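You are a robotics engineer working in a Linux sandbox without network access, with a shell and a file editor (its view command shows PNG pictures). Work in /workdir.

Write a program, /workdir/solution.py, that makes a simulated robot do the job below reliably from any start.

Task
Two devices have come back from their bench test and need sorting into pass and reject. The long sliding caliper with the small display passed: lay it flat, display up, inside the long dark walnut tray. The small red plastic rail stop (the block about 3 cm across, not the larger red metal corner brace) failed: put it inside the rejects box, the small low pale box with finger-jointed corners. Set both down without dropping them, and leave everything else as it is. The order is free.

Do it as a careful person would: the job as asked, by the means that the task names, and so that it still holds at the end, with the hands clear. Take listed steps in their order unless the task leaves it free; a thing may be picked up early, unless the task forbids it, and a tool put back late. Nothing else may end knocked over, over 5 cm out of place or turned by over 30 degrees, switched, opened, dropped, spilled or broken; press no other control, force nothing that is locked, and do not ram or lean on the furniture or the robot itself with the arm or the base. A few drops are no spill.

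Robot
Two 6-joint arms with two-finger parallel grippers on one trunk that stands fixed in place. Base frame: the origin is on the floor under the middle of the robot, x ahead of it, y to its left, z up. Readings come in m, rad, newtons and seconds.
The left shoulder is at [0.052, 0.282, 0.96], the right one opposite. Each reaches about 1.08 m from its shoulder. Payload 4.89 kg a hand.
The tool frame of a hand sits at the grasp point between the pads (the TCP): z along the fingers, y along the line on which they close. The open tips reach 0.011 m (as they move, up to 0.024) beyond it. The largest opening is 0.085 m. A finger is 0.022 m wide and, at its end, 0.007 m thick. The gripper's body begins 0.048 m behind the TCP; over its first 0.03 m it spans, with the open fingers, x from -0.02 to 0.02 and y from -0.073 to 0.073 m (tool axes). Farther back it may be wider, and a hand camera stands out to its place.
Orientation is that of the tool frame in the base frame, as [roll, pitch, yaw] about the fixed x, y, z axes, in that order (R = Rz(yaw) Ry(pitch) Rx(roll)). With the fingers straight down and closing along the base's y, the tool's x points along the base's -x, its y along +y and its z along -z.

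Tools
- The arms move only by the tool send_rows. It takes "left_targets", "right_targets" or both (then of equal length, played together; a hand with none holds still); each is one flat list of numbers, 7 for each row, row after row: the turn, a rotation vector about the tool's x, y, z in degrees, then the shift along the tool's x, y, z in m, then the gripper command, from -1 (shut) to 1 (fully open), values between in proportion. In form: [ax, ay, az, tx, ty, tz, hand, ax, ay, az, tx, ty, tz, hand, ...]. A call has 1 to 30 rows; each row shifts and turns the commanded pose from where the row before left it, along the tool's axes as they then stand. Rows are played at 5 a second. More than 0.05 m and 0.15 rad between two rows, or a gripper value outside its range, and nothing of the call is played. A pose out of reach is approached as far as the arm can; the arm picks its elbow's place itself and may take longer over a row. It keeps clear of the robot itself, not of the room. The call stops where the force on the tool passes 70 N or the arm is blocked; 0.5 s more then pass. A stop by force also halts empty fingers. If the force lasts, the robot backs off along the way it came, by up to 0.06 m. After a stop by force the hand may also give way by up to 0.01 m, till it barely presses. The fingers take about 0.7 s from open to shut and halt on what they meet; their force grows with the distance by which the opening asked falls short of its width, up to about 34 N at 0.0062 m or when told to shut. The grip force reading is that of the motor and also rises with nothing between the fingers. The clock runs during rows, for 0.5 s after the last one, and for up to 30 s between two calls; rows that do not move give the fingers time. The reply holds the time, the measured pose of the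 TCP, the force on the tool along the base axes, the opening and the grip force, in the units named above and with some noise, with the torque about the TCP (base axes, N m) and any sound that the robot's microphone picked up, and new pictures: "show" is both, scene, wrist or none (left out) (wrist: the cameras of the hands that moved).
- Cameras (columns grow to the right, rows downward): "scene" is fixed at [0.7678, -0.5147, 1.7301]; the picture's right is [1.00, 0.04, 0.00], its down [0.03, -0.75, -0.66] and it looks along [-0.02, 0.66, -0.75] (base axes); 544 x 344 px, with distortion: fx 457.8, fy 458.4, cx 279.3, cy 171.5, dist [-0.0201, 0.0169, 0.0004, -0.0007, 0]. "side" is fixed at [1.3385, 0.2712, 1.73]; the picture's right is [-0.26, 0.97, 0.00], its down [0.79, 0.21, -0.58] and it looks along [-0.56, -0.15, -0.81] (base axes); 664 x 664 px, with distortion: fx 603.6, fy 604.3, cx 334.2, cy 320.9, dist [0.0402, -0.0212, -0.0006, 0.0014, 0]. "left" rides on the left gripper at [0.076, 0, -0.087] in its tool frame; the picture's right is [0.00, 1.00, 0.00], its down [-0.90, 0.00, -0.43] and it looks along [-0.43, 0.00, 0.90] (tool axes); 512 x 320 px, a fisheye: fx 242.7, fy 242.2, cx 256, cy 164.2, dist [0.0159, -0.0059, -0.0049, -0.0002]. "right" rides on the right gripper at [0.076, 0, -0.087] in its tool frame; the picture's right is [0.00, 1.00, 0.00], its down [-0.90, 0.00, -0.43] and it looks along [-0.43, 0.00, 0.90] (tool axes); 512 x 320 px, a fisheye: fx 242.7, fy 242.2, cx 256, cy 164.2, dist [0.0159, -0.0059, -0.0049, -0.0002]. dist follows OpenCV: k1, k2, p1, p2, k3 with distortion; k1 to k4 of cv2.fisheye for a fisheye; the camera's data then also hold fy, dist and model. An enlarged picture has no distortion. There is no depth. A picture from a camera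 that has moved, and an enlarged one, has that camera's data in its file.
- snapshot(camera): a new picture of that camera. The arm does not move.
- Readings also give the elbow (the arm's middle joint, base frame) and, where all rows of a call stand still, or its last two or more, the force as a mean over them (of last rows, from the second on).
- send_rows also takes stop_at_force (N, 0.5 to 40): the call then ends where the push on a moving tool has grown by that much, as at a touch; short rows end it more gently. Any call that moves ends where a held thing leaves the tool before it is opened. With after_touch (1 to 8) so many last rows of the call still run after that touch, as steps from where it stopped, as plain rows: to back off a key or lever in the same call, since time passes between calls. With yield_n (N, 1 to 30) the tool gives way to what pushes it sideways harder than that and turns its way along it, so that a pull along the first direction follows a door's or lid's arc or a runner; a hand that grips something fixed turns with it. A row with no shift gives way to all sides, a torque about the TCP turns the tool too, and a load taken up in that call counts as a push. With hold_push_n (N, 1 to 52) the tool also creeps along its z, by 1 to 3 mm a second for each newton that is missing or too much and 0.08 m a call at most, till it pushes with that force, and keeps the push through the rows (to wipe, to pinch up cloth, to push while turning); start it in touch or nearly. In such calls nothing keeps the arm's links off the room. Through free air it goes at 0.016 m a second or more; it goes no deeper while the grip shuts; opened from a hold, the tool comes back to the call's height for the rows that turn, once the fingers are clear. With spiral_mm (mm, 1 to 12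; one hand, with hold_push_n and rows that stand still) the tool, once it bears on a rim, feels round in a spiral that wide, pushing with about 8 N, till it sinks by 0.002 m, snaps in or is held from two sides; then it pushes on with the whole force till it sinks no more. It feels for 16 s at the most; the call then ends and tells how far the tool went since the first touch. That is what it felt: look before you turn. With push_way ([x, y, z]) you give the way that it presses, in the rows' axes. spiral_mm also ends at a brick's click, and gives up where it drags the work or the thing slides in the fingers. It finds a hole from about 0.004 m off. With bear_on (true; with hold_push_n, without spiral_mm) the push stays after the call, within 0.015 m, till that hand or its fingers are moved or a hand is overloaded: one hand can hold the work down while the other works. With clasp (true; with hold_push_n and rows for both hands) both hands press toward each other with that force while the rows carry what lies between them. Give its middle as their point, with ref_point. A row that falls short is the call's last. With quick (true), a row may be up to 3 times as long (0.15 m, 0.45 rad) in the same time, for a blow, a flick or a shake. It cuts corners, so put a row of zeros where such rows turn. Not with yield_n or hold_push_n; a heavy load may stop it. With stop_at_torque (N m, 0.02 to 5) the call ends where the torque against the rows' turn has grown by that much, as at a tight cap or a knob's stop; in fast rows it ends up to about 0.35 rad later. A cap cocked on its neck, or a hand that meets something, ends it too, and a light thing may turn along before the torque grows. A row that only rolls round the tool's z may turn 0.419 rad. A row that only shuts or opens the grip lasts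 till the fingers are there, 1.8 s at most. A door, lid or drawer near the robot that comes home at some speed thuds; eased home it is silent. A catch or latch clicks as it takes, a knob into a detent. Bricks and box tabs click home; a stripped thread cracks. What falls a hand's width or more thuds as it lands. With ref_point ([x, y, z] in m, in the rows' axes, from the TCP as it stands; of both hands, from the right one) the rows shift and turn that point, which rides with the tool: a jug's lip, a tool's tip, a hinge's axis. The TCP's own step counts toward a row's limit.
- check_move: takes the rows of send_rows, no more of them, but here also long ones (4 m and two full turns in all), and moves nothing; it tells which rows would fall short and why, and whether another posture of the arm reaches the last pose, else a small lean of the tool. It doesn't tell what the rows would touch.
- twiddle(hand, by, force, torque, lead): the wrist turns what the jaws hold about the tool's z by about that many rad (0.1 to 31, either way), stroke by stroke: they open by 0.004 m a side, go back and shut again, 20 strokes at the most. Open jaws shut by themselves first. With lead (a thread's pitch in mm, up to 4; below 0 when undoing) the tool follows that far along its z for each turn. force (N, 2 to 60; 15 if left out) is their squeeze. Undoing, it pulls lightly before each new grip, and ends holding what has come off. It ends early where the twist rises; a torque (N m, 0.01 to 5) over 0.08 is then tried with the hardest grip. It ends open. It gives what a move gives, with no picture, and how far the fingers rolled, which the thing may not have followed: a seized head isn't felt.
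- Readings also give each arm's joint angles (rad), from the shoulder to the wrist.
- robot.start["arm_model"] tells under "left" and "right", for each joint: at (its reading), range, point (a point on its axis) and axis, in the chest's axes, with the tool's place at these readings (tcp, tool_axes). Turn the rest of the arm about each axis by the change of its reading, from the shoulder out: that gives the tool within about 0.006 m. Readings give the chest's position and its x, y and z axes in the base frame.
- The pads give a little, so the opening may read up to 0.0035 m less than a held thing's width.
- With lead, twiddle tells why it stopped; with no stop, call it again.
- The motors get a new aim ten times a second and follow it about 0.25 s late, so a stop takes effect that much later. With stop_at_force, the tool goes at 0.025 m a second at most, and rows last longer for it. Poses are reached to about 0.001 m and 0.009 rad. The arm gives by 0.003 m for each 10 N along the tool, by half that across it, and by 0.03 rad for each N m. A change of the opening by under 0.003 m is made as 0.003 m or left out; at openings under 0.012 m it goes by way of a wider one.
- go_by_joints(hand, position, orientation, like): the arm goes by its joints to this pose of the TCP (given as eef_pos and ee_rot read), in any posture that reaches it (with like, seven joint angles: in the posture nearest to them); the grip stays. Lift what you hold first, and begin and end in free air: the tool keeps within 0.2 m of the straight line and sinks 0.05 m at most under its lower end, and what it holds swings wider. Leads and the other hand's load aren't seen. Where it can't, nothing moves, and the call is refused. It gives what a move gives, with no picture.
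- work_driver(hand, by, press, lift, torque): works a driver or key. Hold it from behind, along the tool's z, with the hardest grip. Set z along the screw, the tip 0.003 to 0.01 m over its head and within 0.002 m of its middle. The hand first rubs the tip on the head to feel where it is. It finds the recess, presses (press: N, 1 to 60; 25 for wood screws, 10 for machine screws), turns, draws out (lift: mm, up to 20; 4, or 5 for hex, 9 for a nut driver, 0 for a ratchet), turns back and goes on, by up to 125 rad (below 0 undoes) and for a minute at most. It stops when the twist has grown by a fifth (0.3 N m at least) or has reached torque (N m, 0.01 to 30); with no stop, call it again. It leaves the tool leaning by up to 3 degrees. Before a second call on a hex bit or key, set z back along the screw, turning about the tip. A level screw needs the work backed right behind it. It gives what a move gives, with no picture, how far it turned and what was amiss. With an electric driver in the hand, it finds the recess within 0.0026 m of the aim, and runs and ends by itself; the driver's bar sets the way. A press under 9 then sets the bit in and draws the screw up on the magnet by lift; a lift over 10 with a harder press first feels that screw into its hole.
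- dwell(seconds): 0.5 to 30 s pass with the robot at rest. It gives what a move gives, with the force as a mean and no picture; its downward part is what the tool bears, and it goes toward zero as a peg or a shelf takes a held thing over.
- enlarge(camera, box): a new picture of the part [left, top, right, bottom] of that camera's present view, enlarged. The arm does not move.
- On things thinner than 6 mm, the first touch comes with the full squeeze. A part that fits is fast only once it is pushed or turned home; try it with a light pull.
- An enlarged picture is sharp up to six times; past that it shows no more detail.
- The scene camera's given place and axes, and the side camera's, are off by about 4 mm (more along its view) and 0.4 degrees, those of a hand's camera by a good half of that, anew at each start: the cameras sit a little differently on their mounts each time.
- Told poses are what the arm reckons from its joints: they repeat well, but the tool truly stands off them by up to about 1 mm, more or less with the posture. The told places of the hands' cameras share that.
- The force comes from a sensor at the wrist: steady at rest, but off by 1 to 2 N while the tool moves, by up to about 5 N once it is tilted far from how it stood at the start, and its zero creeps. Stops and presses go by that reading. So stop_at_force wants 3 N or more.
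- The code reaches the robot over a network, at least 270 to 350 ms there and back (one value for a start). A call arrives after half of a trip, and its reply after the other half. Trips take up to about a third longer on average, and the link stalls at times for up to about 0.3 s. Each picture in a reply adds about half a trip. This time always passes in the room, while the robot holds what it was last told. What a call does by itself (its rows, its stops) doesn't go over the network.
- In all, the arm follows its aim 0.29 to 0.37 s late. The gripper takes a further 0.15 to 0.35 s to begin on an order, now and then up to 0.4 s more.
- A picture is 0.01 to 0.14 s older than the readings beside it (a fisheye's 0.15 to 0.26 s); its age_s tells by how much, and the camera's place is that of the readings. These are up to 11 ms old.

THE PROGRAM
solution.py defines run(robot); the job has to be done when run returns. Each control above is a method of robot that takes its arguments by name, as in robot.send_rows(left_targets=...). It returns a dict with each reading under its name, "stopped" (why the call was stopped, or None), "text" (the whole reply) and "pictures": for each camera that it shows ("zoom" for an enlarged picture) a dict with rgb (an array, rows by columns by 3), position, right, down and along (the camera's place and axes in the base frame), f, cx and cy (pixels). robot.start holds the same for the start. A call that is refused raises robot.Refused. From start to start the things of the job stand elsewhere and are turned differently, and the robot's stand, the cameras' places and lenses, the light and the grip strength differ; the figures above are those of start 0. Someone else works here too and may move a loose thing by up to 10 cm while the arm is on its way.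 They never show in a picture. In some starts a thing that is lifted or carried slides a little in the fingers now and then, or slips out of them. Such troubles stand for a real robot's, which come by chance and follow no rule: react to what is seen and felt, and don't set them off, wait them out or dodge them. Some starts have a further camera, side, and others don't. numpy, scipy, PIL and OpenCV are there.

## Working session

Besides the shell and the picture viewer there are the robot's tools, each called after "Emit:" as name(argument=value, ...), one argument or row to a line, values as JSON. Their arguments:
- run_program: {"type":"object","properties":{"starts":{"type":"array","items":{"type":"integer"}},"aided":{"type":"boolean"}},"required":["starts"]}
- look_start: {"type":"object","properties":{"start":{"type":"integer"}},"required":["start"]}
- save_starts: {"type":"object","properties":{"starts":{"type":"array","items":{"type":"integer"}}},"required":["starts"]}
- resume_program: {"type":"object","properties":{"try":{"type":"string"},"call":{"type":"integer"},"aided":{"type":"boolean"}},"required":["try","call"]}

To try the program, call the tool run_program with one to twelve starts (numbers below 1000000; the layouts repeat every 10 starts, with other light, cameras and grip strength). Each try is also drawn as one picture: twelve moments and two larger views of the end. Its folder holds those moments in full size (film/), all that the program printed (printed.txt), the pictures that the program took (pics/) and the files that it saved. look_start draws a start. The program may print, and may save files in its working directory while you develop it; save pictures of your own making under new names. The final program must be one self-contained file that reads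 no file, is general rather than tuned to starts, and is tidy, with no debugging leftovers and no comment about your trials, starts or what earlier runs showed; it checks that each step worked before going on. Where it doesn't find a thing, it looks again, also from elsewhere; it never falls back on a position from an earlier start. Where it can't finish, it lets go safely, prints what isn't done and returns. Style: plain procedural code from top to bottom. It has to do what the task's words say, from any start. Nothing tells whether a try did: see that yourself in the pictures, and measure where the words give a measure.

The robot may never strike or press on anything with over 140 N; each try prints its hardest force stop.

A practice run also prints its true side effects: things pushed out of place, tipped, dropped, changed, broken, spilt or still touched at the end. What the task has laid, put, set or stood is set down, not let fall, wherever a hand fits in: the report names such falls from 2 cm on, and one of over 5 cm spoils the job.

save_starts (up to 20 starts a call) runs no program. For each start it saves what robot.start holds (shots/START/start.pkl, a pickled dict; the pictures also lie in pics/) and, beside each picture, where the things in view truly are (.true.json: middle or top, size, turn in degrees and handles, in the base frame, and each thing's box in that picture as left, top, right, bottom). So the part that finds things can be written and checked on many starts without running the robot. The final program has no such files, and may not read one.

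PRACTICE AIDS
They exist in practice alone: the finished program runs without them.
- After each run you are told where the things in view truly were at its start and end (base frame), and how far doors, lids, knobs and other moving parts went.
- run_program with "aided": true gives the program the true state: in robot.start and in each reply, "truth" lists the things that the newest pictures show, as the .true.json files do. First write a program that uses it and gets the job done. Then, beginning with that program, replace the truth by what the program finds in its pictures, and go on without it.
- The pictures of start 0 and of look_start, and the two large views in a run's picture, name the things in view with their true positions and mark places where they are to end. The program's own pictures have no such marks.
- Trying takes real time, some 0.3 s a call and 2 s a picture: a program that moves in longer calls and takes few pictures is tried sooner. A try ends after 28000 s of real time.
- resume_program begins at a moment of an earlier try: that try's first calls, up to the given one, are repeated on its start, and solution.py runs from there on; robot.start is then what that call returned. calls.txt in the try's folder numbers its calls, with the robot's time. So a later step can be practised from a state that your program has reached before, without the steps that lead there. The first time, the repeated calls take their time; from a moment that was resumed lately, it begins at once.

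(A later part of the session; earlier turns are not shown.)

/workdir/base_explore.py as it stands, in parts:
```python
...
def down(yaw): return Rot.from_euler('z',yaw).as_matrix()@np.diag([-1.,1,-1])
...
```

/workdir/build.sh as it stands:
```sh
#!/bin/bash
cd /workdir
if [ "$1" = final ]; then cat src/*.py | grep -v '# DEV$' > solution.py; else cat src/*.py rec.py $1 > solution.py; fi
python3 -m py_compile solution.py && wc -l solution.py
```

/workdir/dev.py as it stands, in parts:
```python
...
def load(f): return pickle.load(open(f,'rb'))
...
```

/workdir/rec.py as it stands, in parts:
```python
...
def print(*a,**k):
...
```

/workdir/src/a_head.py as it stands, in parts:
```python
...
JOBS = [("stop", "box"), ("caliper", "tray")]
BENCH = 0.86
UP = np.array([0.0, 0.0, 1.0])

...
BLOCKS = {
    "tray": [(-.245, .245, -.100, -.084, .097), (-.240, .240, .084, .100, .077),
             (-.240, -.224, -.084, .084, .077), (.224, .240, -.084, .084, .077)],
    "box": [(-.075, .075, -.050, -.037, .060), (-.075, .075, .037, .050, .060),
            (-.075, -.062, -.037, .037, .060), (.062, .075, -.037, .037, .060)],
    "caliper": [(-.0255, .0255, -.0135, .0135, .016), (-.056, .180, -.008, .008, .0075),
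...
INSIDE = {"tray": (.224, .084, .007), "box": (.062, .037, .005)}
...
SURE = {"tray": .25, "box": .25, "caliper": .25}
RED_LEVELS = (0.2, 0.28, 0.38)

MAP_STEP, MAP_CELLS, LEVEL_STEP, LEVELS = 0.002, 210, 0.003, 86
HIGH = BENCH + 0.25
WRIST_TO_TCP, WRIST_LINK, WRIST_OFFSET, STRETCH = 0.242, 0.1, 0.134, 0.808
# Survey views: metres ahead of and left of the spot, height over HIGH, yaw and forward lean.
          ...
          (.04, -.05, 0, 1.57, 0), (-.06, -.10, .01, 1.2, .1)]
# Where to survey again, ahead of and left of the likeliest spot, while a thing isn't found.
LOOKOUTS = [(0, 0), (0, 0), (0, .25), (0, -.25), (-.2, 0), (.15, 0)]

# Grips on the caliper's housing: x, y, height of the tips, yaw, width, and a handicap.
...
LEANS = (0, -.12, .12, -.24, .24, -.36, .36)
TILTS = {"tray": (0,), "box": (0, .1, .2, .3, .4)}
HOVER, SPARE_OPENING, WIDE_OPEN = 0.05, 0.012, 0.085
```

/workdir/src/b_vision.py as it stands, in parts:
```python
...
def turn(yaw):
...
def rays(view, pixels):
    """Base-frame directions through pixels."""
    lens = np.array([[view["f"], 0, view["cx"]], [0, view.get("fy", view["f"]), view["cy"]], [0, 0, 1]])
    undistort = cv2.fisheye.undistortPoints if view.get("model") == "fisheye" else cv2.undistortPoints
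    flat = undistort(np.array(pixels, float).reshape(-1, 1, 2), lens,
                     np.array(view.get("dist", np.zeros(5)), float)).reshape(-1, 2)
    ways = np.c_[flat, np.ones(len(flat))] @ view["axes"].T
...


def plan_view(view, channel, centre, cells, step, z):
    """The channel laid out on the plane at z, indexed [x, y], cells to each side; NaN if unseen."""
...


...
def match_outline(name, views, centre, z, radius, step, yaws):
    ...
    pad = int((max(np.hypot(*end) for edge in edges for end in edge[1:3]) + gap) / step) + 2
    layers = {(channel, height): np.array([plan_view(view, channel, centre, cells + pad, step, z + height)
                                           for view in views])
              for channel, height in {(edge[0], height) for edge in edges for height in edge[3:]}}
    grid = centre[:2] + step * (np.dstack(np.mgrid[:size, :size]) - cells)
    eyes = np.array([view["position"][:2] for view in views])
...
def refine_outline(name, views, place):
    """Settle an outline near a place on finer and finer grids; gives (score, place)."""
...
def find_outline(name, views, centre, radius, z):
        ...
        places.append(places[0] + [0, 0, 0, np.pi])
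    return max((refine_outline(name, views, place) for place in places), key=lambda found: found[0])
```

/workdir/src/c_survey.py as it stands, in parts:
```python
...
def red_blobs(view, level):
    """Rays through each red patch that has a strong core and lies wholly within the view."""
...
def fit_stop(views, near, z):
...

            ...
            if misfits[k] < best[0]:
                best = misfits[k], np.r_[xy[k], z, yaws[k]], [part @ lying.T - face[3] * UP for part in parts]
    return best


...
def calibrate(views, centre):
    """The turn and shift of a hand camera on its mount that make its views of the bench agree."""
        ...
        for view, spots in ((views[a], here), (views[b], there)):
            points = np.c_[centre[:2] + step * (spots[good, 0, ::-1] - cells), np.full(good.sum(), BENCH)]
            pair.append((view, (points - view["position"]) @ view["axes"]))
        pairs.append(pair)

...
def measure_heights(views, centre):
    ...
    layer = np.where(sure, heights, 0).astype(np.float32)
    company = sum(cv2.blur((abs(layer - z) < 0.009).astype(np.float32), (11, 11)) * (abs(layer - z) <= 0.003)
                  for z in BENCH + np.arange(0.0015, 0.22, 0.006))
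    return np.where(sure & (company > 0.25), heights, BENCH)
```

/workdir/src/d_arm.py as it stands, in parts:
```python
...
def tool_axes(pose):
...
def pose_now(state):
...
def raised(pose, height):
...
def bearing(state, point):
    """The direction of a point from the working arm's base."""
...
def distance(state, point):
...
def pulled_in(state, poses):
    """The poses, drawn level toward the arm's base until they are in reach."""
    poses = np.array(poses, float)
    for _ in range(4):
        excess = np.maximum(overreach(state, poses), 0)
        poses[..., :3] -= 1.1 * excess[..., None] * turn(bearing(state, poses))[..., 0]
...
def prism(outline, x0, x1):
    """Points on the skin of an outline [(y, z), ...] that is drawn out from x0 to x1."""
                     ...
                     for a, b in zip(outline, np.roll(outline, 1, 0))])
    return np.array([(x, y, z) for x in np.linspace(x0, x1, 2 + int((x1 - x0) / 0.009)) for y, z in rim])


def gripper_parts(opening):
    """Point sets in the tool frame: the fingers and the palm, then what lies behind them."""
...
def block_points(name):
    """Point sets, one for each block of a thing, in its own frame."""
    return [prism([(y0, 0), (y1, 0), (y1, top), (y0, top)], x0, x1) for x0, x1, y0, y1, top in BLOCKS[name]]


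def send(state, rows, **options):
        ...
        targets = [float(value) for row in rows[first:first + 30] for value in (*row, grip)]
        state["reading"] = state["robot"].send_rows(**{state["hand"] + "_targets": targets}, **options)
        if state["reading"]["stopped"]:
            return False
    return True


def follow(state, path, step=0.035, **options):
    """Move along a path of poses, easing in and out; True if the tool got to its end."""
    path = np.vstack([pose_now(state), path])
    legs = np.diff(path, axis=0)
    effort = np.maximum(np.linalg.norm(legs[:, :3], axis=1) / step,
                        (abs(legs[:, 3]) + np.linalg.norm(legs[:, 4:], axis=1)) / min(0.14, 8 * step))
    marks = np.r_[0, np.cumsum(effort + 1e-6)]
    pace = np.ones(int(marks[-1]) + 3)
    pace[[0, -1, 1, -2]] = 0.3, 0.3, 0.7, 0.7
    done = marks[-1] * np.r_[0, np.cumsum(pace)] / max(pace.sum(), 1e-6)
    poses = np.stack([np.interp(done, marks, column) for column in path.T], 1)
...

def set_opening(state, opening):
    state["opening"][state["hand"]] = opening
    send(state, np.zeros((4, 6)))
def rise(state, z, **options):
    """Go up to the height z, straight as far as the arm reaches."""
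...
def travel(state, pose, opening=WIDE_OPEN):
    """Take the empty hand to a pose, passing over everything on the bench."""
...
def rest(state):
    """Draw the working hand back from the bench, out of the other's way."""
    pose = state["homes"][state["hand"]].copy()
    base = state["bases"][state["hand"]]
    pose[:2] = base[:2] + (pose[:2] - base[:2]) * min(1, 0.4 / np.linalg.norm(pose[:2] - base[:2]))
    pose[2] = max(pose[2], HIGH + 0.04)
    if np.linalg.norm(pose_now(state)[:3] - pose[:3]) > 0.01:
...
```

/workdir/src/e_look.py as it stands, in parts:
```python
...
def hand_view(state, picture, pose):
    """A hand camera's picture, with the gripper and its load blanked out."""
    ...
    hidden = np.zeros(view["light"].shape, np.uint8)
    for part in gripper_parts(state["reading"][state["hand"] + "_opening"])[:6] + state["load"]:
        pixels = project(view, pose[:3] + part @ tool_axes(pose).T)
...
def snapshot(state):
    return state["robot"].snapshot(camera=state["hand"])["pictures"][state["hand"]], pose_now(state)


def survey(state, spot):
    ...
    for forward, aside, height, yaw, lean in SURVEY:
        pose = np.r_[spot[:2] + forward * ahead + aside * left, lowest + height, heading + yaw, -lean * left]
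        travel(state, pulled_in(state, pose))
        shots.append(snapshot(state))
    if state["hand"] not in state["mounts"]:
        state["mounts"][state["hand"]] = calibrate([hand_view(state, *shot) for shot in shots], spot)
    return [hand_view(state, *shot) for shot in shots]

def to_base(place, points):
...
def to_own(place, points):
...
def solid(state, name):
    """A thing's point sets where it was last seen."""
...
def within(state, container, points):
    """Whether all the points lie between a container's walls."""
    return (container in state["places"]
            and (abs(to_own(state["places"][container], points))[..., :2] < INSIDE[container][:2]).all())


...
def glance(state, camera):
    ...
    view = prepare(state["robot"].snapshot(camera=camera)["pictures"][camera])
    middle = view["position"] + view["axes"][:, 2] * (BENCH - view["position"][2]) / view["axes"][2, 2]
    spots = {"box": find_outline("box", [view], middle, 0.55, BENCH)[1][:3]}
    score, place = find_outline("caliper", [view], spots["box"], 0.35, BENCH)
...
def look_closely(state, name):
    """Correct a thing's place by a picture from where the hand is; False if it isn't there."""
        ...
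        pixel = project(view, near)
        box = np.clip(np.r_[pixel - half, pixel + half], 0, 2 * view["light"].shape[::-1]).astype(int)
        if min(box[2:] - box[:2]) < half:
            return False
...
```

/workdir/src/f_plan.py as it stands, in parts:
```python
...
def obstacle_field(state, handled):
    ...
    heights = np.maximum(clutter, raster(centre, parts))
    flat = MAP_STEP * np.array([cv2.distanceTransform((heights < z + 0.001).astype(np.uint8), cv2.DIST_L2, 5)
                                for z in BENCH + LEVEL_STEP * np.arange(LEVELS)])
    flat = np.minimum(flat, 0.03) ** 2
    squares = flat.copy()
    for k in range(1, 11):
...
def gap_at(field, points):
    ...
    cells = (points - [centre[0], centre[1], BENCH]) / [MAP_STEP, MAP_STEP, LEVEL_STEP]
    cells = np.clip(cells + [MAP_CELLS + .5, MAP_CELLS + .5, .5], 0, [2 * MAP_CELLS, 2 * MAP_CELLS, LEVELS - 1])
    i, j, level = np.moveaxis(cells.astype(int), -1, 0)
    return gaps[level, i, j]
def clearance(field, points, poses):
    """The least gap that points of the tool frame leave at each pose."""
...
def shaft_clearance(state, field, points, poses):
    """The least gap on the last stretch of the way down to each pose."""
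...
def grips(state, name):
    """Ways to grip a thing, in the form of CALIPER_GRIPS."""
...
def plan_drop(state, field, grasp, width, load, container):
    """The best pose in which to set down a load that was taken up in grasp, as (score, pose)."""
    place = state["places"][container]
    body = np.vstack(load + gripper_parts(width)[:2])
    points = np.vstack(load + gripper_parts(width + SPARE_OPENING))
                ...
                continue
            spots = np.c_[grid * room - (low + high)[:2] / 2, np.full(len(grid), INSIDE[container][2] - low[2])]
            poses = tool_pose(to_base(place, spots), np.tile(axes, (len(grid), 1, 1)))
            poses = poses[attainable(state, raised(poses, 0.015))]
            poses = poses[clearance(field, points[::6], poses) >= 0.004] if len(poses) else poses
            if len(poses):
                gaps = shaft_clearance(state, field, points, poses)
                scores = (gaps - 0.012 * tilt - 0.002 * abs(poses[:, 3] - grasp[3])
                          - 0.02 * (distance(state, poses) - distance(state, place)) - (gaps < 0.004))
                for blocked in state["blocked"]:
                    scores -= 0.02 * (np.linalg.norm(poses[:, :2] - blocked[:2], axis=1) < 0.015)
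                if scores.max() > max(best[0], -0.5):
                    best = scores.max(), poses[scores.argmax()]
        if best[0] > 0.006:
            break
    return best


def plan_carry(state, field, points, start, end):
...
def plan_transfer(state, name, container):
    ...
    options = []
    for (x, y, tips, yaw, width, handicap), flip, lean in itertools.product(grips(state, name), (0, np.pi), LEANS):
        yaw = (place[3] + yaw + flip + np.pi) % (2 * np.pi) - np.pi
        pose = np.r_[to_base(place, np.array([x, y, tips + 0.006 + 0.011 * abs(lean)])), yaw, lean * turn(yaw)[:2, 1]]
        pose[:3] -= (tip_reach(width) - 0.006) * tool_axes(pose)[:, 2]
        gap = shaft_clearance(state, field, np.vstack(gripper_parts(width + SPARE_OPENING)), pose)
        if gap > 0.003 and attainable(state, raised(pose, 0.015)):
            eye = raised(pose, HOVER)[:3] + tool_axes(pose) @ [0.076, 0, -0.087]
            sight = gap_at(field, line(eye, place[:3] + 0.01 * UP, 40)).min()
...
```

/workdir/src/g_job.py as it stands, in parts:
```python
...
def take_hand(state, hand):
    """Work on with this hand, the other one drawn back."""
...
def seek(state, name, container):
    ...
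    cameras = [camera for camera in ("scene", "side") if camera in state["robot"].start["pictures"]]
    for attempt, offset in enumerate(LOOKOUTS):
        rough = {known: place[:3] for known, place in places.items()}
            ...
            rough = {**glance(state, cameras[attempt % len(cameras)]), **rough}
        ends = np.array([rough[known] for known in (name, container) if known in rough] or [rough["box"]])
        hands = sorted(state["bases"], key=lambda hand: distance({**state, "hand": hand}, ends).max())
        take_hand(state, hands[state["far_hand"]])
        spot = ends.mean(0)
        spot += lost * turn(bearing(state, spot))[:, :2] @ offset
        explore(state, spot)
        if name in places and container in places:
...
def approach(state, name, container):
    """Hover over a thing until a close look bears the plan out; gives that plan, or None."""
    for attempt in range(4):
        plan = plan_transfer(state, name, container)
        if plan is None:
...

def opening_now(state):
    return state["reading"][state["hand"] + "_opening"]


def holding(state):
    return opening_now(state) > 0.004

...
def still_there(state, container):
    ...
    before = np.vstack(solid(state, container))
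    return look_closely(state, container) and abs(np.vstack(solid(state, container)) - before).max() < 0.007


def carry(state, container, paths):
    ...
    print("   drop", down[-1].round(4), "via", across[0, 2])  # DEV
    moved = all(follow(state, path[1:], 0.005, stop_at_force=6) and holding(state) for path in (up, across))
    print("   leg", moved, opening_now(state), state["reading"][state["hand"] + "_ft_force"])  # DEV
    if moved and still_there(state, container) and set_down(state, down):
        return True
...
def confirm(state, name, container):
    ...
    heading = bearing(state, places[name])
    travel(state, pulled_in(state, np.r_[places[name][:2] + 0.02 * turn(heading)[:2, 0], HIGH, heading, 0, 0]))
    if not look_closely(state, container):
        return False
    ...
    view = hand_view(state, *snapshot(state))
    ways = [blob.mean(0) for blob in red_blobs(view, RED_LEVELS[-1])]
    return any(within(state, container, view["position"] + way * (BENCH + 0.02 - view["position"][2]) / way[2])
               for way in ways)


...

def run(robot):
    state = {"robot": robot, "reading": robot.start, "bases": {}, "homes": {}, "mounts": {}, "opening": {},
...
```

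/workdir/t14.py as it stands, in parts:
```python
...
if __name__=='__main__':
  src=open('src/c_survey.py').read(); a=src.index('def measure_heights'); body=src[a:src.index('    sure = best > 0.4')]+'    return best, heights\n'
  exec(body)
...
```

```bash
cd /workdir; cat dev.py; cat slide.py; cat t18.py; nproc; free -g
```

```text
import glob,pickle,time,sys,json,numpy as np
exec(''.join(open(f).read() for f in sorted(glob.glob('/workdir/src/*.py'))))
from summ import truth
from mont import mont
np.set_printoptions(precision=4,suppress=True,linewidth=170)
def load(f): return pickle.load(open(f,'rb'))
def true_places(s):
    T=truth(s); T0=truth(s%10); T={**T0,**T}; o={}
    for k,n in (('tray','walnut tray'),('box','finger-jointed box'),('stop','red rail stop'),('caliper','caliper')):
        t=T[n]; c=np.array(t.get('centre',t.get('top'))); y=np.radians(t['yaw'])
        if k=='caliper': c=c+turn(y)@[-0.062,0.012,0]
        o[k]=np.array([c[0],c[1],0.86,y])
    return o
def err(k,p,t):
    per=np.pi if k=='box' else 2*np.pi
    return round(float(np.linalg.norm(p[:2]-t[:2])*1000),1),round(float(np.degrees((p[3]-t[3]+per/2)%per-per/2)),1)
def draw(view,name,place,im,scale,col=(0,255,0)):
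    for ch,a0,b0,f,t in OUTLINES[name]:
        for z in {f,t}:
            a,b=np.r_[a0,z],np.r_[b0,z]
            P=(a+np.linspace(0,1,12)[:,None]*(b-a))@turn(place[3]).T+place[:3]
            uv=project(view,P); uv=uv[uv[:,0]>-1000]
            if len(uv)>1: cv2.polylines(im,[(((uv+0.5)*scale-0.5)*16).astype(np.int32)],False,col,1,cv2.LINE_AA,4)
def big(view,scale): return cv2.resize(np.ascontiguousarray(view['rgb'][:,:,::-1]),None,fx=scale,fy=scale,interpolation=cv2.INTER_CUBIC)
def hv(p,mount=None):
    from lib0 import handmask
    v=prepare(p,mount)
    if p.get('model')=='fisheye':
        m=handmask(p)==0
        for ch in ('light','pale','blue','red'): v[ch][m]=np.nan
    return v
def hshow(H,ok=None):
    im=cv2.applyColorMap(np.clip((H-0.85)/0.22*255,0,255).astype(np.uint8),cv2.COLORMAP_TURBO)
    if ok is not None: im[~ok]=0
    return im[::-1,::-1]
from dev import *
for d in sys.argv[1:]:
    L=load(d+'/log.pkl'); out=[]; ref={}
    for i,(n,kw,o) in enumerate(L):
        if n!='send_rows': continue
        h='left' if 'left_targets' in kw else 'right'
        if kw[h+'_targets'][-1]>-0.99: ref={}; continue
        R=Rotation.from_euler('xyz',o[h+'_ee_rot']).as_matrix(); p=np.array(o[h+'_eef_pos'])
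        for t in o.get('truth',[]):
            if t['name'] in('red rail stop','caliper') and np.linalg.norm(t['centre']-p)<0.09:
                q=(t['centre']-p)@R
                if t['name'] not in ref: ref[t['name']]=q; out.append(t['name'][:3]+' F%.0f:'%o[h+'_grip_force'])
                else: out.append('%.0f'%(1000*np.linalg.norm(q-ref[t['name']])))
    print(d.split('/')[-1],' '.join(out))
from dev import *
from t14 import surveys,views_of
def ref(name,views,place,G):
    step, yaw_step = SEARCH[name][0], np.radians(SEARCH[name][1]) / 2
    while step > 0.0011:
        step, yaw_step = step / 2, yaw_step / 2.5
        yaws = place[3] + yaw_step * np.arange(-5, 6)
        grids = match_outline(name, views, place, place[2], 5 * step, step, yaws, max(1.3 * step, G))
        score, place = peaks(*grids, place, place[2], step, 1)[0]
    return score, place
out=[]
for d in sys.argv[2:]:
    S,M=surveys(d); s=int(d.split('start')[1]); T=true_places(s%10)['tray']; name='tray'
    L=load(d+'/log.pkl')
    for k in (0,len(S)-1):
        h,m,c,H,P=M[k]; V=views_of(S[k],m)
        step,ys,_=SEARCH[name]; yaws=np.radians(np.arange(0,360,ys))
        g=match_outline(name,V,c,0.86,SWEEP[name],step,yaws,1.3*step); pk=peaks(*g,c,0.86,step,14)
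        fa=[(sc,p) for sc,p in pk if np.linalg.norm(p[:2]-T[:2])>=.12][:2]
        row=[k>0,pk[0][0],np.linalg.norm(pk[0][1][:2]-T[:2]),fa[0][0]]
        for G in (.0017,.004,.007,.010):
            sc,p=ref(name,V,T+[.004,.004,0,.01],G); q=to_own(T,p[:3])
            row+=[sc,q[0],q[1],ref(name,V,T+[0,0,0,np.pi],G)[0],max(ref(name,V,p,G)[0] for _,p in fa)]
        out.append(row)
np.save(sys.argv[1],np.array(out,float))
2
               total        used        free      shared  buff/cache   available
Mem:               3           0           3           0           0           3
Swap:              0           0           0
```

View /workdir/runs/011_start5/film.png

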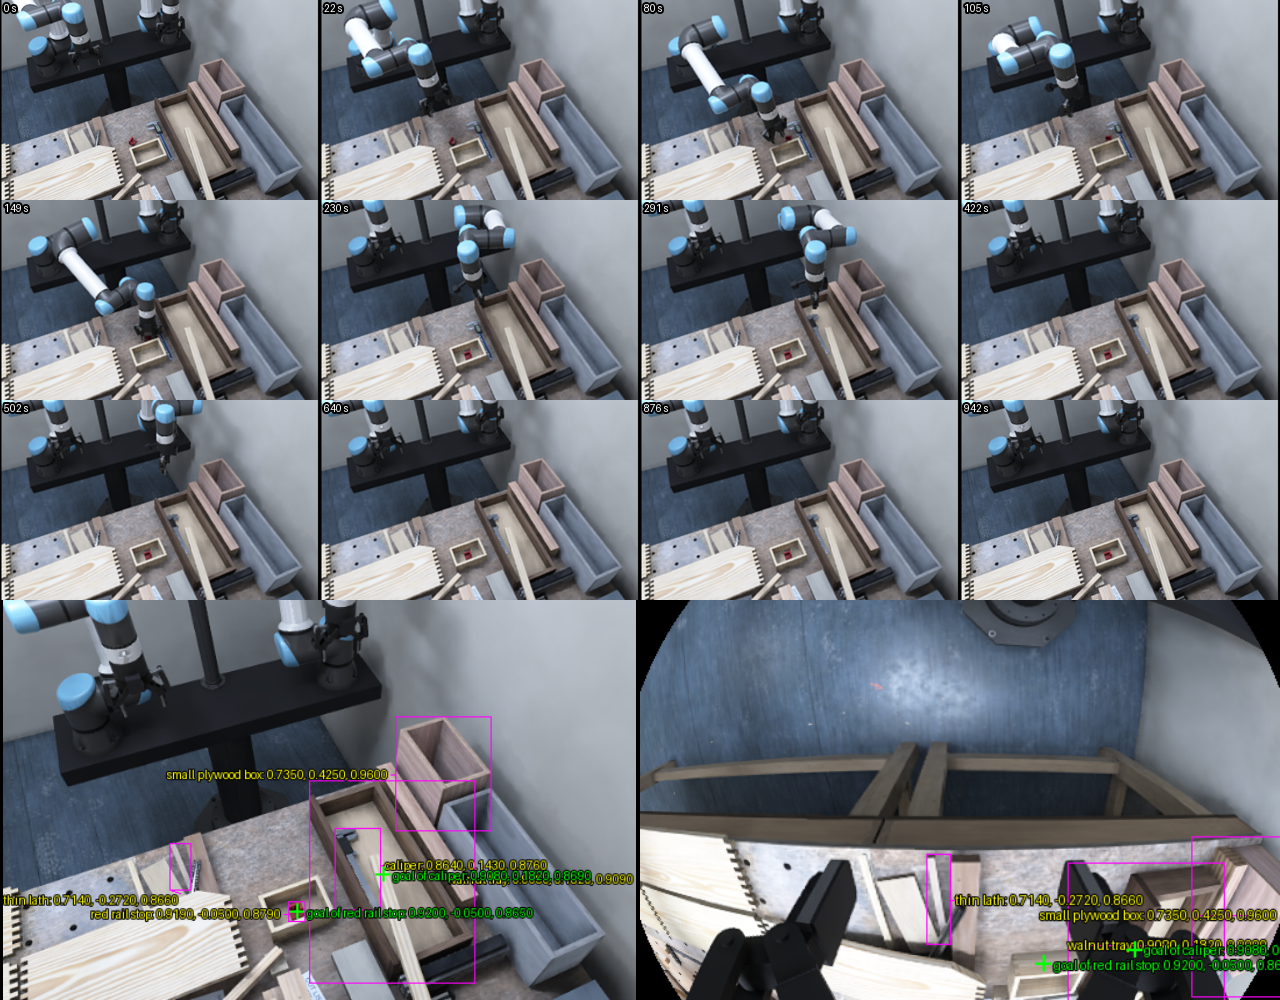

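```bash
cd /workdir; grep -n "blocked" runs/011_start5/calls.txt | head; cat runs/011_start5/printed.txt; python3 - <<'E'
import pickle,numpy as np
L=pickle.load(open('runs/011_start5/log.pkl','rb'))
for i in list(range(126,140))+list(range(238,245)):
    n,kw,o=L[i]
    print(i,n,o.get('left_eef_pos'),o.get('left_ee_rot'),o.get('left_elbow'),o.get('left_ft_force'),o.get('stopped'))
E
```

```text
JOB stop 182.0
JOB caliper 552.4
Not done: the caliper is not in the tray.
126 snapshot None None None None None
127 send_rows [0.8296, 0.1028, 1.1298] [-3.052, 0.037, -2.205] [0.3809, 0.3379, 1.2268] [0.3, 0.8, 0.7] None
128 snapshot None None None None None
129 send_rows [0.43, 0.2682, 1.1942] [-3.137, 0.002, 3.141] [-0.0509, 0.418, 1.3701] [-0.3, 0.0, 0.2] None
130 snapshot None None None None None
131 send_rows [0.7448, 0.428, 1.1643] [3.092, 0.045, 2.295] [0.224, 0.4479, 1.3508] [0.4, 0.4, 0.0] stopped in row 12 (left hand): the arm was blocked; the commanded pose is now the measured one
132 snapshot None None None None None
133 send_rows [0.77, 0.4362, 1.158] [3.102, 0.032, 2.149] [0.2549, 0.4559, 1.3361] [-0.4, 0.1, 0.1] stopped in row 4 (left hand): the arm was blocked; the commanded pose is now the measured one
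134 snapshot None None None None None
135 send_rows [0.7776, 0.4368, 1.1611] [3.103, 0.03, 2.194] [0.2639, 0.4578, 1.331] [-0.6, 0.0, 0.7] stopped in row 3 (left hand): the arm was blocked; the commanded pose is now the measured one
136 snapshot None None None None None
137 send_rows [0.82, 0.4346, 1.1505] [3.11, 0.053, 2.534] [0.3069, 0.4631, 1.3028] [-0.3, 0.7, 0.5] stopped in row 6 (left hand): the arm was blocked; the commanded pose is now the measured one
138 snapshot None None None None None
139 send_rows [0.8903, 0.4157, 1.1499] [-3.14, 0.206, -3.138] [0.3488, 0.4619, 1.269] [-0.5, 0.4, -0.1] None
238 snapshot None None None None None
239 send_rows [0.7692, 0.4385, 1.1644] [3.079, 0.046, 2.225] [0.247, 0.4549, 1.34] [-0.9, 0.5, 0.1] stopped in row 12 (left hand): the arm was blocked; the commanded pose is now the measured one
240 snapshot None None None None None
241 send_rows [0.7857, 0.4383, 1.1614] [3.082, 0.032, 2.11] [0.268, 0.4581, 1.3289] [-1.2, 0.4, 1.1] stopped in row 4 (left hand): the arm was blocked (forearm on something outside); the commanded pose is now the measured one
242 snapshot None None None None None
243 send_rows [0.7941, 0.4378, 1.1643] [3.091, 0.03, 2.182] [0.2811, 0.4601, 1.3209] [-0.7, 0.6, -0.1] stopped in row 4 (left hand): the arm was blocked; the commanded pose is now the measured one
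244 snapshot None None None None None
```

```bash
cd /workdir; python3 - <<'E'
import pickle,numpy as np,glob
np.set_printoptions(precision=3,suppress=True,linewidth=170)
for d in sorted(glob.glob('runs/00[89]*')):
    L=pickle.load(open(d+'/log.pkl','rb'))
    E=np.array([o['left_elbow'] for n,kw,o in L if 'left_elbow' in o])
    P=np.array([o['left_eef_pos'] for n,kw,o in L if 'left_elbow' in o])
    ER=np.array([o['right_elbow'] for n,kw,o in L if 'left_elbow' in o])
    s=L[0][2]
    T={t['name']:t.get('centre',t.get('top')) for t in s['truth']}
    print(d,E[0],E[E[:,1].argmax()],P[E[:,1].argmax()],P[:,1].max(),ER[:,1].min(),T.get('walnut tray'),T.get('small plywood box'),s['chest position'])
print(s['arm_model'])
E
```

```text
runs/008_start1 [0.113 0.42  1.382] [0.113 0.42  1.382] [0.618 0.364 1.126] 0.3799 -0.4271 [0.908, 0.182, 0.909] [0.735, 0.425, 0.96] [-0.0001, -0.0001, 0.9599]
runs/008_start2 [0.156 0.337 1.366] [-0.043  0.471  1.369] [0.319 0.116 1.151] 0.1156 -0.504 [0.736, -0.548, 0.909] [0.785, -0.254, 0.96] [0.0, 0.0, 0.96]
runs/008_start3 [0.057 0.413 1.385] [0.303 0.414 1.309] [0.815 0.282 1.13 ] 0.3058 -0.4101 [0.908, 0.232, 0.909] [0.735, 0.475, 0.96] [0.0002, -0.0001, 0.96]
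runs/008_start4 [0.089 0.416 1.384] [0.089 0.416 1.384] [0.591 0.34  1.128] 0.3619 -0.424 [0.908, 0.232, 0.909] [0.735, 0.475, 0.96] [0.0, 0.0, 0.96]
runs/008_start5 [0.039 0.415 1.385] [-0.05   0.419  1.37 ] [0.429 0.267 1.193] 0.2681 -0.4271 [0.908, 0.182, 0.909] [0.735, 0.425, 0.96] [-0.0002, -0.0, 0.9599]
runs/008_start6 [0.018 0.416 1.383] [0.018 0.416 1.383] [0.499 0.255 1.141] 0.2825 -0.437 [0.908, 0.232, 0.909] [0.735, 0.475, 0.96] [-0.0002, -0.0001, 0.9601]
runs/008_start7 [0.063 0.413 1.385] [0.293 0.415 1.316] [0.806 0.282 1.13 ] 0.2954 -0.417 [0.908, 0.232, 0.909] [0.735, 0.475, 0.96] [-0.0, 0.0, 0.96]
runs/008_start8 [0.136 0.421 1.378] [0.136 0.421 1.378] [0.638 0.344 1.135] 0.3676 -0.4331 [0.908, 0.182, 0.909] [0.735, 0.425, 0.96] [-0.0002, 0.0, 0.96]
runs/008_start9 [0.05  0.414 1.385] [-0.054  0.422  1.369] [0.425 0.256 1.15 ] 0.2581 -0.4121 [0.958, 0.182, 0.909] [0.785, 0.425, 0.96] [0.0, 0.0001, 0.9599]
runs/009_start10 [0.037 0.413 1.384] [0.306 0.414 1.306] [0.818 0.283 1.131] 0.3134 -0.425 [0.908, 0.232, 0.909] [0.735, 0.475, 0.96] [0.0, 0.0, 0.96]
runs/009_start11 [0.129 0.413 1.379] [0.129 0.413 1.379] [0.622 0.289 1.127] 0.3293 -0.434 [0.908, 0.182, 0.909] [0.735, 0.425, 0.96] [0.0002, 0.0001, 0.9601]
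runs/009_start12 [0.159 0.335 1.364] [-0.042  0.471  1.37 ] [0.318 0.114 1.166] 0.1143 -0.51 [0.736, -0.548, 0.909] [0.785, -0.254, 0.96] [-0.0002, -0.0001, 0.9601]
runs/009_start13 [0.006 0.415 1.382] [0.006 0.415 1.382] [0.492 0.269 1.163] 0.2883 -0.4251 [0.908, 0.232, 0.909] [0.735, 0.475, 0.96] [0.0, -0.0, 0.9598]
runs/009_start14 [0.038 0.413 1.384] [0.307 0.414 1.306] [0.817 0.281 1.13 ] 0.3061 -0.431 [0.908, 0.232, 0.909] [0.735, 0.475, 0.96] [0.0001, 0.0002, 0.96]
runs/009_start15 [0.114 0.414 1.382] [0.114 0.414 1.382] [0.607 0.292 1.134] 0.3292 -0.4231 [0.908, 0.182, 0.909] [0.735, 0.425, 0.96] [-0.0, -0.0, 0.9599]
runs/009_start16 [0.039 0.412 1.384] [0.303 0.414 1.309] [0.814 0.281 1.129] 0.3226 -0.447 [0.908, 0.232, 0.909] [0.735, 0.475, 0.96] [0.0002, 0.0001, 0.96]
runs/009_start17 [0.026 0.41  1.384] [0.292 0.414 1.316] [0.804 0.282 1.13 ] 0.3371 -0.4321 [0.908, 0.232, 0.909] [0.735, 0.475, 0.96] [-0.0001, 0.0, 0.9599]
runs/009_start18 [0.053 0.414 1.385] [-0.05   0.422  1.371] [0.426 0.257 1.19 ] 0.259 -0.4411 [0.908, 0.182, 0.909] [0.735, 0.425, 0.96] [0.0, 0.0001, 0.9599]
runs/009_start19 [0.107 0.407 1.382] [-0.055  0.417  1.369] [0.432 0.274 1.15 ] 0.2745 -0.4241 [0.958, 0.182, 0.909] [0.785, 0.425, 0.96] [-0.0, -0.0, 0.9598]
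{'left': {'at': [0.12968, 0.1138, 0.0, 1.55701, 1.67098, 1.57027, 0.13107], 'range': [[-2.96706, 2.96706], [-1.65806, 1.95477], [0.0, 0.0], [0.03491, 2.86234], [-1.15192, 4.76475], [-2.96706, 2.96706], [-3.05433, 3.05433]], 'point': [[0.06, 0.42, 0.0], [0.0421, 0.2832, 0.0], [0.0421, 0.2832, 0.0], [0.107, 0.4068, 0.4222], [0.4937, 0.3563, 0.3831], [0.4773, 0.2304, 0.3831], [0.5765, 0.2174, 0.2831]], 'axis': [[0.0, 0.0, -1.0], [0.1294, 0.9916, 0.0], [0.0, 0.0, 0.0], [0.1294, 0.9916, 0.0], [-0.1294, -0.9916, 0.0], [0.9916, -0.1294, 0.0001], [0.0, 0.0005, 1.0]], 'slides': [False, False, False, False, False, False, False], 'tcp': [0.5765, 0.2174, 0.141], 'tool_axes': [[-1.0, -0.0014, 0.0], [-0.0014, 1.0, -0.0005], [0.0, -0.0005, -1.0]]}, 'right': {'at': [0.16895, -0.00244, 0.0, 1.61146, 1.61007, 1.56957, 0.1693], 'range': [[-2.96706, 2.96706], [-1.65806, 1.95477], [0.0, 0.0], [0.03491, 2.86234], [-1.15192, 4.76475], [-2.96706, 2.96706], [-3.05433, 3.05433]], 'point': [[0.06, -0.42, 0.0], [0.0368, -0.284, 0.0], [0.0368, -0.284, 0.0], [0.0578, -0.4133, 0.425], [0.444, -0.3474, 0.41], [0.4226, -0.2222, 0.41], [0.5213, -0.2053, 0.3101]], 'axis': [[0.0, 0.0, 1.0], [-0.1681, 0.9858, 0.0], [0.0, 0.0, 0.0], [-0.1681, 0.9858, 0.0], [0.1681, -0.9858, 0.0], [-0.9858, -0.1681, -0.001], [0.0008, 0.0013, -1.0]], 'slides': [False, False, False, False, False, False, False], 'tcp': [0.5214, -0.2051, 0.1681], 'tool_axes': [[-1.0, 0.0005, -0.0008], [0.0005, 1.0, 0.0013], [0.0008, 0.0013, -1.0]]}}
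```

View /workdir/start0/pics/000_side.png

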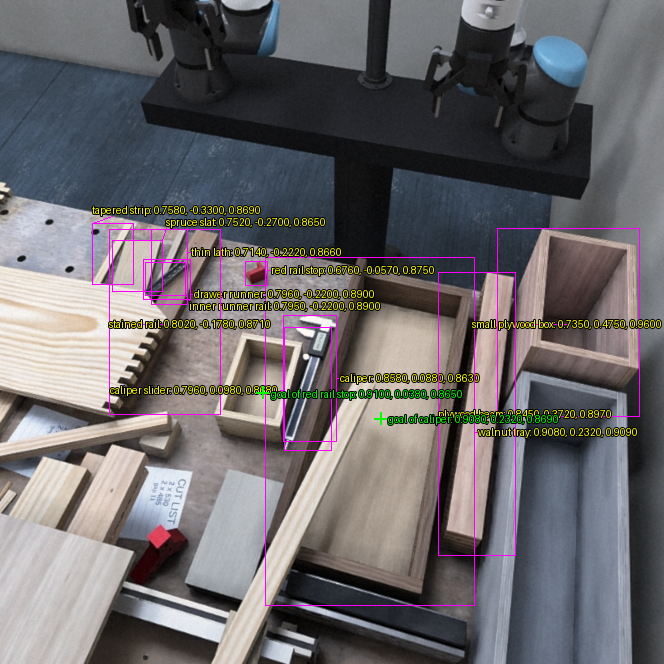

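View /workdir/start0/pics/000_scene.png

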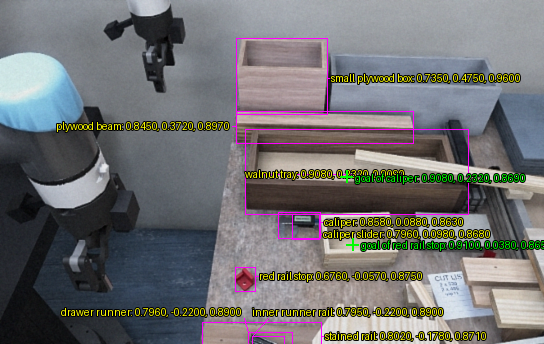

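```bash
cd /workdir; cp -r src src_v1; python3 - <<'E'
import re
def sub(f,a,b):
    s=open('src/'+f).read(); assert s.count(a)==1,(f,a,s.count(a)); open('src/'+f,'w').write(s.replace(a,b))
sub('a_head.py','''# Where to survey again, ahead of and left of the likeliest spot, while a thing isn't found.
LOOKOUTS = [(0, 0), (0, 0), (0, .25), (0, -.25), (-.2, 0), (.15, 0)]
''','''# Where to survey while a thing isn't found: metres ahead of the likeliest spot, and from it
# toward the robot's middle, where the arm has no walls beside it.
LOOKOUTS = [(0, 0), (0, 0), (0, .18), (-.16, 0), (.12, .05), (-.08, .32)]
''')
sub('a_head.py','''MAP_STEP, MAP_CELLS, LEVEL_STEP, LEVELS = 0.002, 210, 0.003, 86
HIGH = BENCH + 0.25
WRIST''','''# The height map: cell size, cells to each side of its middle, and its levels over the bench.
MAP_STEP, MAP_CELLS, LEVEL_STEP, LEVELS = 0.002, 210, 0.003, 86
# The height at which the empty hand travels, and the arm's measures.
HIGH = BENCH + 0.25
WRIST''')
sub('a_head.py','''RED_LEVELS = (''','''# Rednesses at which the stop's silhouette is cut out.
RED_LEVELS = (''')
sub('b_vision.py','''    lens = np.array([[view["f"], 0, view["cx"]], [0, view.get("fy", view["f"]), view["cy"]], [0, 0, 1]])
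''','''    lens = np.array([[view["f"], 0, view["cx"]],
                     [0, view.get("fy", view["f"]), view["cy"]],
                     [0, 0, 1]])
''')
sub('b_vision.py','''    layers = {(channel, height): np.array([plan_view(view, channel, centre, cells + pad, step, z + height)
                                           for view in views])
              for channel, height in {(edge[0], height) for edge in edges for height in edge[3:]}}
''','''    layers = {}
    for channel, height in {(edge[0], height) for edge in edges for height in edge[3:]}:
        layers[channel, height] = np.array(
            [plan_view(view, channel, centre, cells + pad, step, z + height) for view in views])
''')
sub('b_vision.py','''    return max((refine_outline(name, views, place) for place in places), key=lambda found: found[0])
''','''    settled = [refine_outline(name, views, place) for place in places]
    return max(settled, key=lambda found: found[0])
''')
sub('c_survey.py','''                best = misfits[k], np.r_[xy[k], z, yaws[k]], [part @ lying.T - face[3] * UP for part in parts]
''','''                shape = [part @ lying.T - face[3] * UP for part in parts]
                best = misfits[k], np.r_[xy[k], z, yaws[k]], shape
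''')
sub('c_survey.py','''            points = np.c_[centre[:2] + step * (spots[good, 0, ::-1] - cells), np.full(good.sum(), BENCH)]
''','''            flat = centre[:2] + step * (spots[good, 0, ::-1] - cells)
            points = np.c_[flat, np.full(len(flat), BENCH)]
''')
sub('c_survey.py','''    company = sum(cv2.blur((abs(layer - z) < 0.009).astype(np.float32), (11, 11)) * (abs(layer - z) <= 0.003)
                  for z in BENCH + np.arange(0.0015, 0.22, 0.006))
''','''    company = np.zeros_like(layer)
    for z in BENCH + np.arange(0.0015, 0.22, 0.006):
        off = abs(layer - z)
        company += cv2.blur((off < 0.009).astype(np.float32), (11, 11)) * (off <= 0.003)
''')
sub('d_arm.py','''    return np.array([(x, y, z) for x in np.linspace(x0, x1, 2 + int((x1 - x0) / 0.009)) for y, z in rim])
''','''    slices = np.linspace(x0, x1, 2 + int((x1 - x0) / 0.009))
    return np.array([(x, y, z) for x in slices for y, z in rim])
''')
sub('d_arm.py','''    return [prism([(y0, 0), (y1, 0), (y1, top), (y0, top)], x0, x1) for x0, x1, y0, y1, top in BLOCKS[name]]
''','''    return [prism([(y0, 0), (y1, 0), (y1, top), (y0, top)], x0, x1)
            for x0, x1, y0, y1, top in BLOCKS[name]]
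''')
sub('d_arm.py','''    effort = np.maximum(np.linalg.norm(legs[:, :3], axis=1) / step,
                        (abs(legs[:, 3]) + np.linalg.norm(legs[:, 4:], axis=1)) / min(0.14, 8 * step))
''','''    angles = abs(legs[:, 3]) + np.linalg.norm(legs[:, 4:], axis=1)
    effort = np.maximum(np.linalg.norm(legs[:, :3], axis=1) / step, angles / min(0.14, 8 * step))
''')
sub('d_arm.py','''np.cumsum(pace)] / max(pace.sum(), 1e-6)''','''np.cumsum(pace)] / pace.sum()''')
sub('d_arm.py','''        state["reading"] = state["robot"].send_rows(**{state["hand"] + "_targets": targets}, **options)
''','''        options[state["hand"] + "_targets"] = targets
        state["reading"] = state["robot"].send_rows(**options)
''')
sub('d_arm.py','''    base = state["bases"][state["hand"]]
    pose[:2] = base[:2] + (pose[:2] - base[:2]) * min(1, 0.4 / np.linalg.norm(pose[:2] - base[:2]))
''','''    base = state["bases"][state["hand"]][:2]
    pose[:2] = base + (pose[:2] - base) * min(1, 0.4 / distance(state, pose))
''')
sub('d_arm.py','''def set_opening(state, opening):
''','''def opening_now(state):
    return state["reading"][state["hand"] + "_opening"]


def set_opening(state, opening):
''')
sub('g_job.py','''def opening_now(state):
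    return state["reading"][state["hand"] + "_opening"]


''','')
sub('e_look.py','''gripper_parts(state["reading"][state["hand"] + "_opening"])[:6]''','''gripper_parts(opening_now(state))[:6]''')
sub('e_look.py','''    return state["robot"].snapshot(camera=state["hand"])["pictures"][state["hand"]], pose_now(state)
''','''    """The working hand's picture, and the pose from which it is taken."""
    hand = state["hand"]
    return state["robot"].snapshot(camera=hand)["pictures"][hand], pose_now(state)
''')
sub('e_look.py','''        pose = np.r_[spot[:2] + forward * ahead + aside * left, lowest + height, heading + yaw, -lean * left]
        travel(state, pulled_in(state, pose))
''','''        over = spot[:2] + forward * ahead + aside * left
        travel(state, pulled_in(state, np.r_[over, lowest + height, heading + yaw, -lean * left]))
''')
sub('e_look.py','''        state["mounts"][state["hand"]] = calibrate([hand_view(state, *shot) for shot in shots], spot)
''','''        views = [hand_view(state, *shot) for shot in shots]
        state["mounts"][state["hand"]] = calibrate(views, spot)
''')
sub('e_look.py','''    return (container in state["places"]
            and (abs(to_own(state["places"][container], points))[..., :2] < INSIDE[container][:2]).all())
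''','''    if container not in state["places"]:
        return False
    return (abs(to_own(state["places"][container], points)[..., :2]) < INSIDE[container][:2]).all()
''')
sub('e_look.py','''    middle = view["position"] + view["axes"][:, 2] * (BENCH - view["position"][2]) / view["axes"][2, 2]
''','''    middle = ray_at(view, view["axes"][:, 2], BENCH)
''')
sub('b_vision.py','''def plan_view(''','''def ray_at(view, way, z):
    """Where a ray from the camera comes to the height z."""
    return view["position"] + way * (z - view["position"][2]) / way[2]


def plan_view(''')
sub('e_look.py','''        box = np.clip(np.r_[pixel - half, pixel + half], 0, 2 * view["light"].shape[::-1]).astype(int)
''','''        box = np.clip([pixel - half, pixel + half], 0, view["light"].shape[::-1]).astype(int).ravel()
''')
sub('f_plan.py','''    flat = MAP_STEP * np.array([cv2.distanceTransform((heights < z + 0.001).astype(np.uint8), cv2.DIST_L2, 5)
                                for z in BENCH + LEVEL_STEP * np.arange(LEVELS)])
    flat = np.minimum(flat, 0.03) ** 2
''','''    flat = [cv2.distanceTransform((heights < z + 0.001).astype(np.uint8), cv2.DIST_L2, 5)
            for z in BENCH + LEVEL_STEP * np.arange(LEVELS)]
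    flat = np.minimum(MAP_STEP * np.array(flat), 0.03) ** 2
''')
sub('f_plan.py','''    cells = np.clip(cells + [MAP_CELLS + .5, MAP_CELLS + .5, .5], 0, [2 * MAP_CELLS, 2 * MAP_CELLS, LEVELS - 1])
''','''    cells += [MAP_CELLS + 0.5, MAP_CELLS + 0.5, 0.5]
    cells = np.clip(cells, 0, [2 * MAP_CELLS, 2 * MAP_CELLS, LEVELS - 1])
''')
sub('f_plan.py','''            spots = np.c_[grid * room - (low + high)[:2] / 2, np.full(len(grid), INSIDE[container][2] - low[2])]
''','''            spots = np.c_[grid * room - (low + high)[:2] / 2, np.full(len(grid), floor - low[2])]
''')
sub('f_plan.py','''    place = state["places"][container]
    body''','''    place, floor = state["places"][container], INSIDE[container][2]
    body''')
sub('f_plan.py','''            poses = poses[clearance(field, points[::6], poses) >= 0.004] if len(poses) else poses
            if len(poses):
                gaps = shaft_clearance(state, field, points, poses)
                scores = (gaps - 0.012 * tilt - 0.002 * abs(poses[:, 3] - grasp[3])
                          - 0.02 * (distance(state, poses) - distance(state, place)) - (gaps < 0.004))
                for blocked in state["blocked"]:
                    scores -= 0.02 * (np.linalg.norm(poses[:, :2] - blocked[:2], axis=1) < 0.015)
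                if scores.max() > max(best[0], -0.5):
                    best = scores.max(), poses[scores.argmax()]
''','''            if len(poses):
                poses = poses[clearance(field, points[::6], poses) >= 0.004]
            if not len(poses):
                continue
            gaps = shaft_clearance(state, field, points, poses)
            scores = (gaps - 0.012 * tilt - 0.002 * abs(poses[:, 3] - grasp[3])
                      - 0.02 * (distance(state, poses) - distance(state, place)))
            for blocked in state["blocked"]:
                scores -= 0.02 * (np.linalg.norm(poses[:, :2] - blocked[:2], axis=1) < 0.015)
            scores[gaps < 0.004] = -np.inf
            if scores.max() > best[0]:
                best = scores.max(), poses[scores.argmax()]
''')
sub('f_plan.py','''    for (x, y, tips, yaw, width, handicap), flip, lean in itertools.product(grips(state, name), (0, np.pi), LEANS):
        yaw = (place[3] + yaw + flip + np.pi) % (2 * np.pi) - np.pi
        pose = np.r_[to_base(place, np.array([x, y, tips + 0.006 + 0.011 * abs(lean)])), yaw, lean * turn(yaw)[:2, 1]]
''','''    for grip, flip, lean in itertools.product(grips(state, name), (0, np.pi), LEANS):
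        x, y, tips, yaw, width, handicap = grip
        yaw = (place[3] + yaw + flip + np.pi) % (2 * np.pi) - np.pi
        pinch = to_base(place, np.array([x, y, tips + 0.006 + 0.011 * abs(lean)]))
        pose = np.r_[pinch, yaw, lean * turn(yaw)[:2, 1]]
''')
sub('f_plan.py','''eye = raised(pose, HOVER)[:3] + tool_axes(pose) @ [0.076, 0, -0.087]''','''eye = raised(pose, HOVER)[:3] + tool_axes(pose) @ HAND_CAMERA''')
sub('a_head.py','''HOVER, SPARE_OPENING, WIDE_OPEN = 0.05, 0.012, 0.085
''','''HOVER, SPARE_OPENING, WIDE_OPEN = 0.05, 0.012, 0.085
HAND_CAMERA = (0.076, 0, -0.087)
''')
sub('g_job.py','''    for attempt, offset in enumerate(LOOKOUTS):''','''    for attempt, (ahead, inward) in enumerate(LOOKOUTS):''')
sub('g_job.py','''        ends = np.array([rough[known] for known in (name, container) if known in rough] or [rough["box"]])
        hands = sorted(state["bases"], key=lambda hand: distance({**state, "hand": hand}, ends).max())
        take_hand(state, hands[state["far_hand"]])
        spot = ends.mean(0)
        spot += lost * turn(bearing(state, spot))[:, :2] @ offset
''','''        ends = np.array([rough[end] for end in (name, container) if end in rough] or [rough["box"]])
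        near, far = sorted(HANDS, key=lambda hand: distance({**state, "hand": hand}, ends).max())
        take_hand(state, far if state["far_hand"] else near)
        spot = ends.mean(0)
        if lost:
            spot += [ahead, -inward if state["hand"] == "left" else inward, 0]
''')
sub('a_head.py','''BENCH = 0.86
''','''HANDS = ("left", "right")
BENCH = 0.86
''')
sub('g_job.py','''    for attempt in range(4):
        plan''','''    for _ in range(4):
        plan''')
sub('g_job.py','''    moved = all(follow(state, path[1:], 0.005, stop_at_force=6) and holding(state) for path in (up, across))
''','''    moved = all(follow(state, path[1:], 0.005, stop_at_force=6) and holding(state)
                for path in (up, across))
''')
sub('g_job.py','''        return True
    if holding(state):
        print("   PUT BACK")  # DEV
        state["blocked"].append(down[-1])
        route = np.vstack(paths)
        set_down(state, route[np.linalg.norm((route - pose_now(state))[:, :3], axis=1).argmin()::-1])
''','''        return True
    set_opening(state, 0)
    if holding(state):
        print("   PUT BACK")  # DEV
        state["blocked"].append(down[-1])
        route = np.vstack(paths)
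        reached = np.linalg.norm((route - pose_now(state))[:, :3], axis=1).argmin()
        set_down(state, route[reached::-1])
''')
sub('g_job.py','''    return look_closely(state, container) and abs(np.vstack(solid(state, container)) - before).max() < 0.007
''','''    seen = look_closely(state, container)
    return seen and abs(np.vstack(solid(state, container)) - before).max() < 0.007
''')
sub('g_job.py','''    travel(state, pulled_in(state, np.r_[places[name][:2] + 0.02 * turn(heading)[:2, 0], HIGH, heading, 0, 0]))
''','''    over = places[name][:2] + 0.02 * turn(heading)[:2, 0]
    travel(state, pulled_in(state, np.r_[over, HIGH, heading, 0, 0]))
''')
sub('g_job.py','''    ways = [blob.mean(0) for blob in red_blobs(view, RED_LEVELS[-1])]
    return any(within(state, container, view["position"] + way * (BENCH + 0.02 - view["position"][2]) / way[2])
               for way in ways)
''','''    return any(within(state, container, ray_at(view, blob.mean(0), BENCH + 0.02))
               for blob in red_blobs(view, RED_LEVELS[-1]))
''')
s=open('src/g_job.py').read(); s=s[:s.index('def run(robot)')]
s+='''def stand_down(state):
    """Lower whatever is held until it bears on something, and let go of it."""
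    if state["load"] and holding(state):
        width, here = opening_now(state), pose_now(state)
        follow(state, [raised(here, BENCH - here[2])], 0.002, stop_at_force=3)
        set_opening(state, width + SPARE_OPENING)
    state["load"] = []
    rise(state, HIGH, step=0.005, stop_at_force=8)


def run(robot):
    state = {"robot": robot, "reading": robot.start, "bases": {}, "homes": {}, "opening": {},
             "mounts": {}, "load": [], "surveys": 0, "places": {},
             "shapes": {name: block_points(name) for name in BLOCKS}}
    for hand in HANDS:
        first_joint = robot.start["arm_model"][hand]["point"][0]
        state["hand"] = hand
        state["bases"][hand] = np.add(robot.start["chest position"], first_joint)
        state["homes"][hand] = pose_now(state)
        state["opening"][hand] = WIDE_OPEN

    undone = list(JOBS)
    try:
        for name, container in JOBS:
            put_away(state, name, container)
            print("JOB", name, state["reading"]["t"])  # DEV
        for name, container in JOBS[::-1]:
            if confirm(state, name, container) or put_away(state, name, container):
                undone.remove((name, container))
    except robot.Refused as refusal:
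        print(f"The robot refused a call: {refusal}")
        stand_down(state)
    rest(state)
    for name, container in undone:
        print(f"Not done: the {name} was not seen to lie in the {container}.")
'''
open('src/g_job.py','w').write(s)
E
./build.sh final; awk 'length>101{print FILENAME": "FNR": "length}' solution.py; python3 -m pyflakes solution.py 2>&1 | head
```

```text
1030 solution.py
solution.py: 133: 102
python3.13: No module named pyflakes
```

```bash
cd /workdir; sed -i 's|            points = np.c_\[flat, np.full(len(flat), BENCH)\]|&|' src/c_survey.py; sed -n 133p solution.py; ./build.sh
```

```text
    undistort = cv2.fisheye.undistortPoints if view.get("model") == "fisheye" else cv2.undistortPoints
1083 solution.py
```

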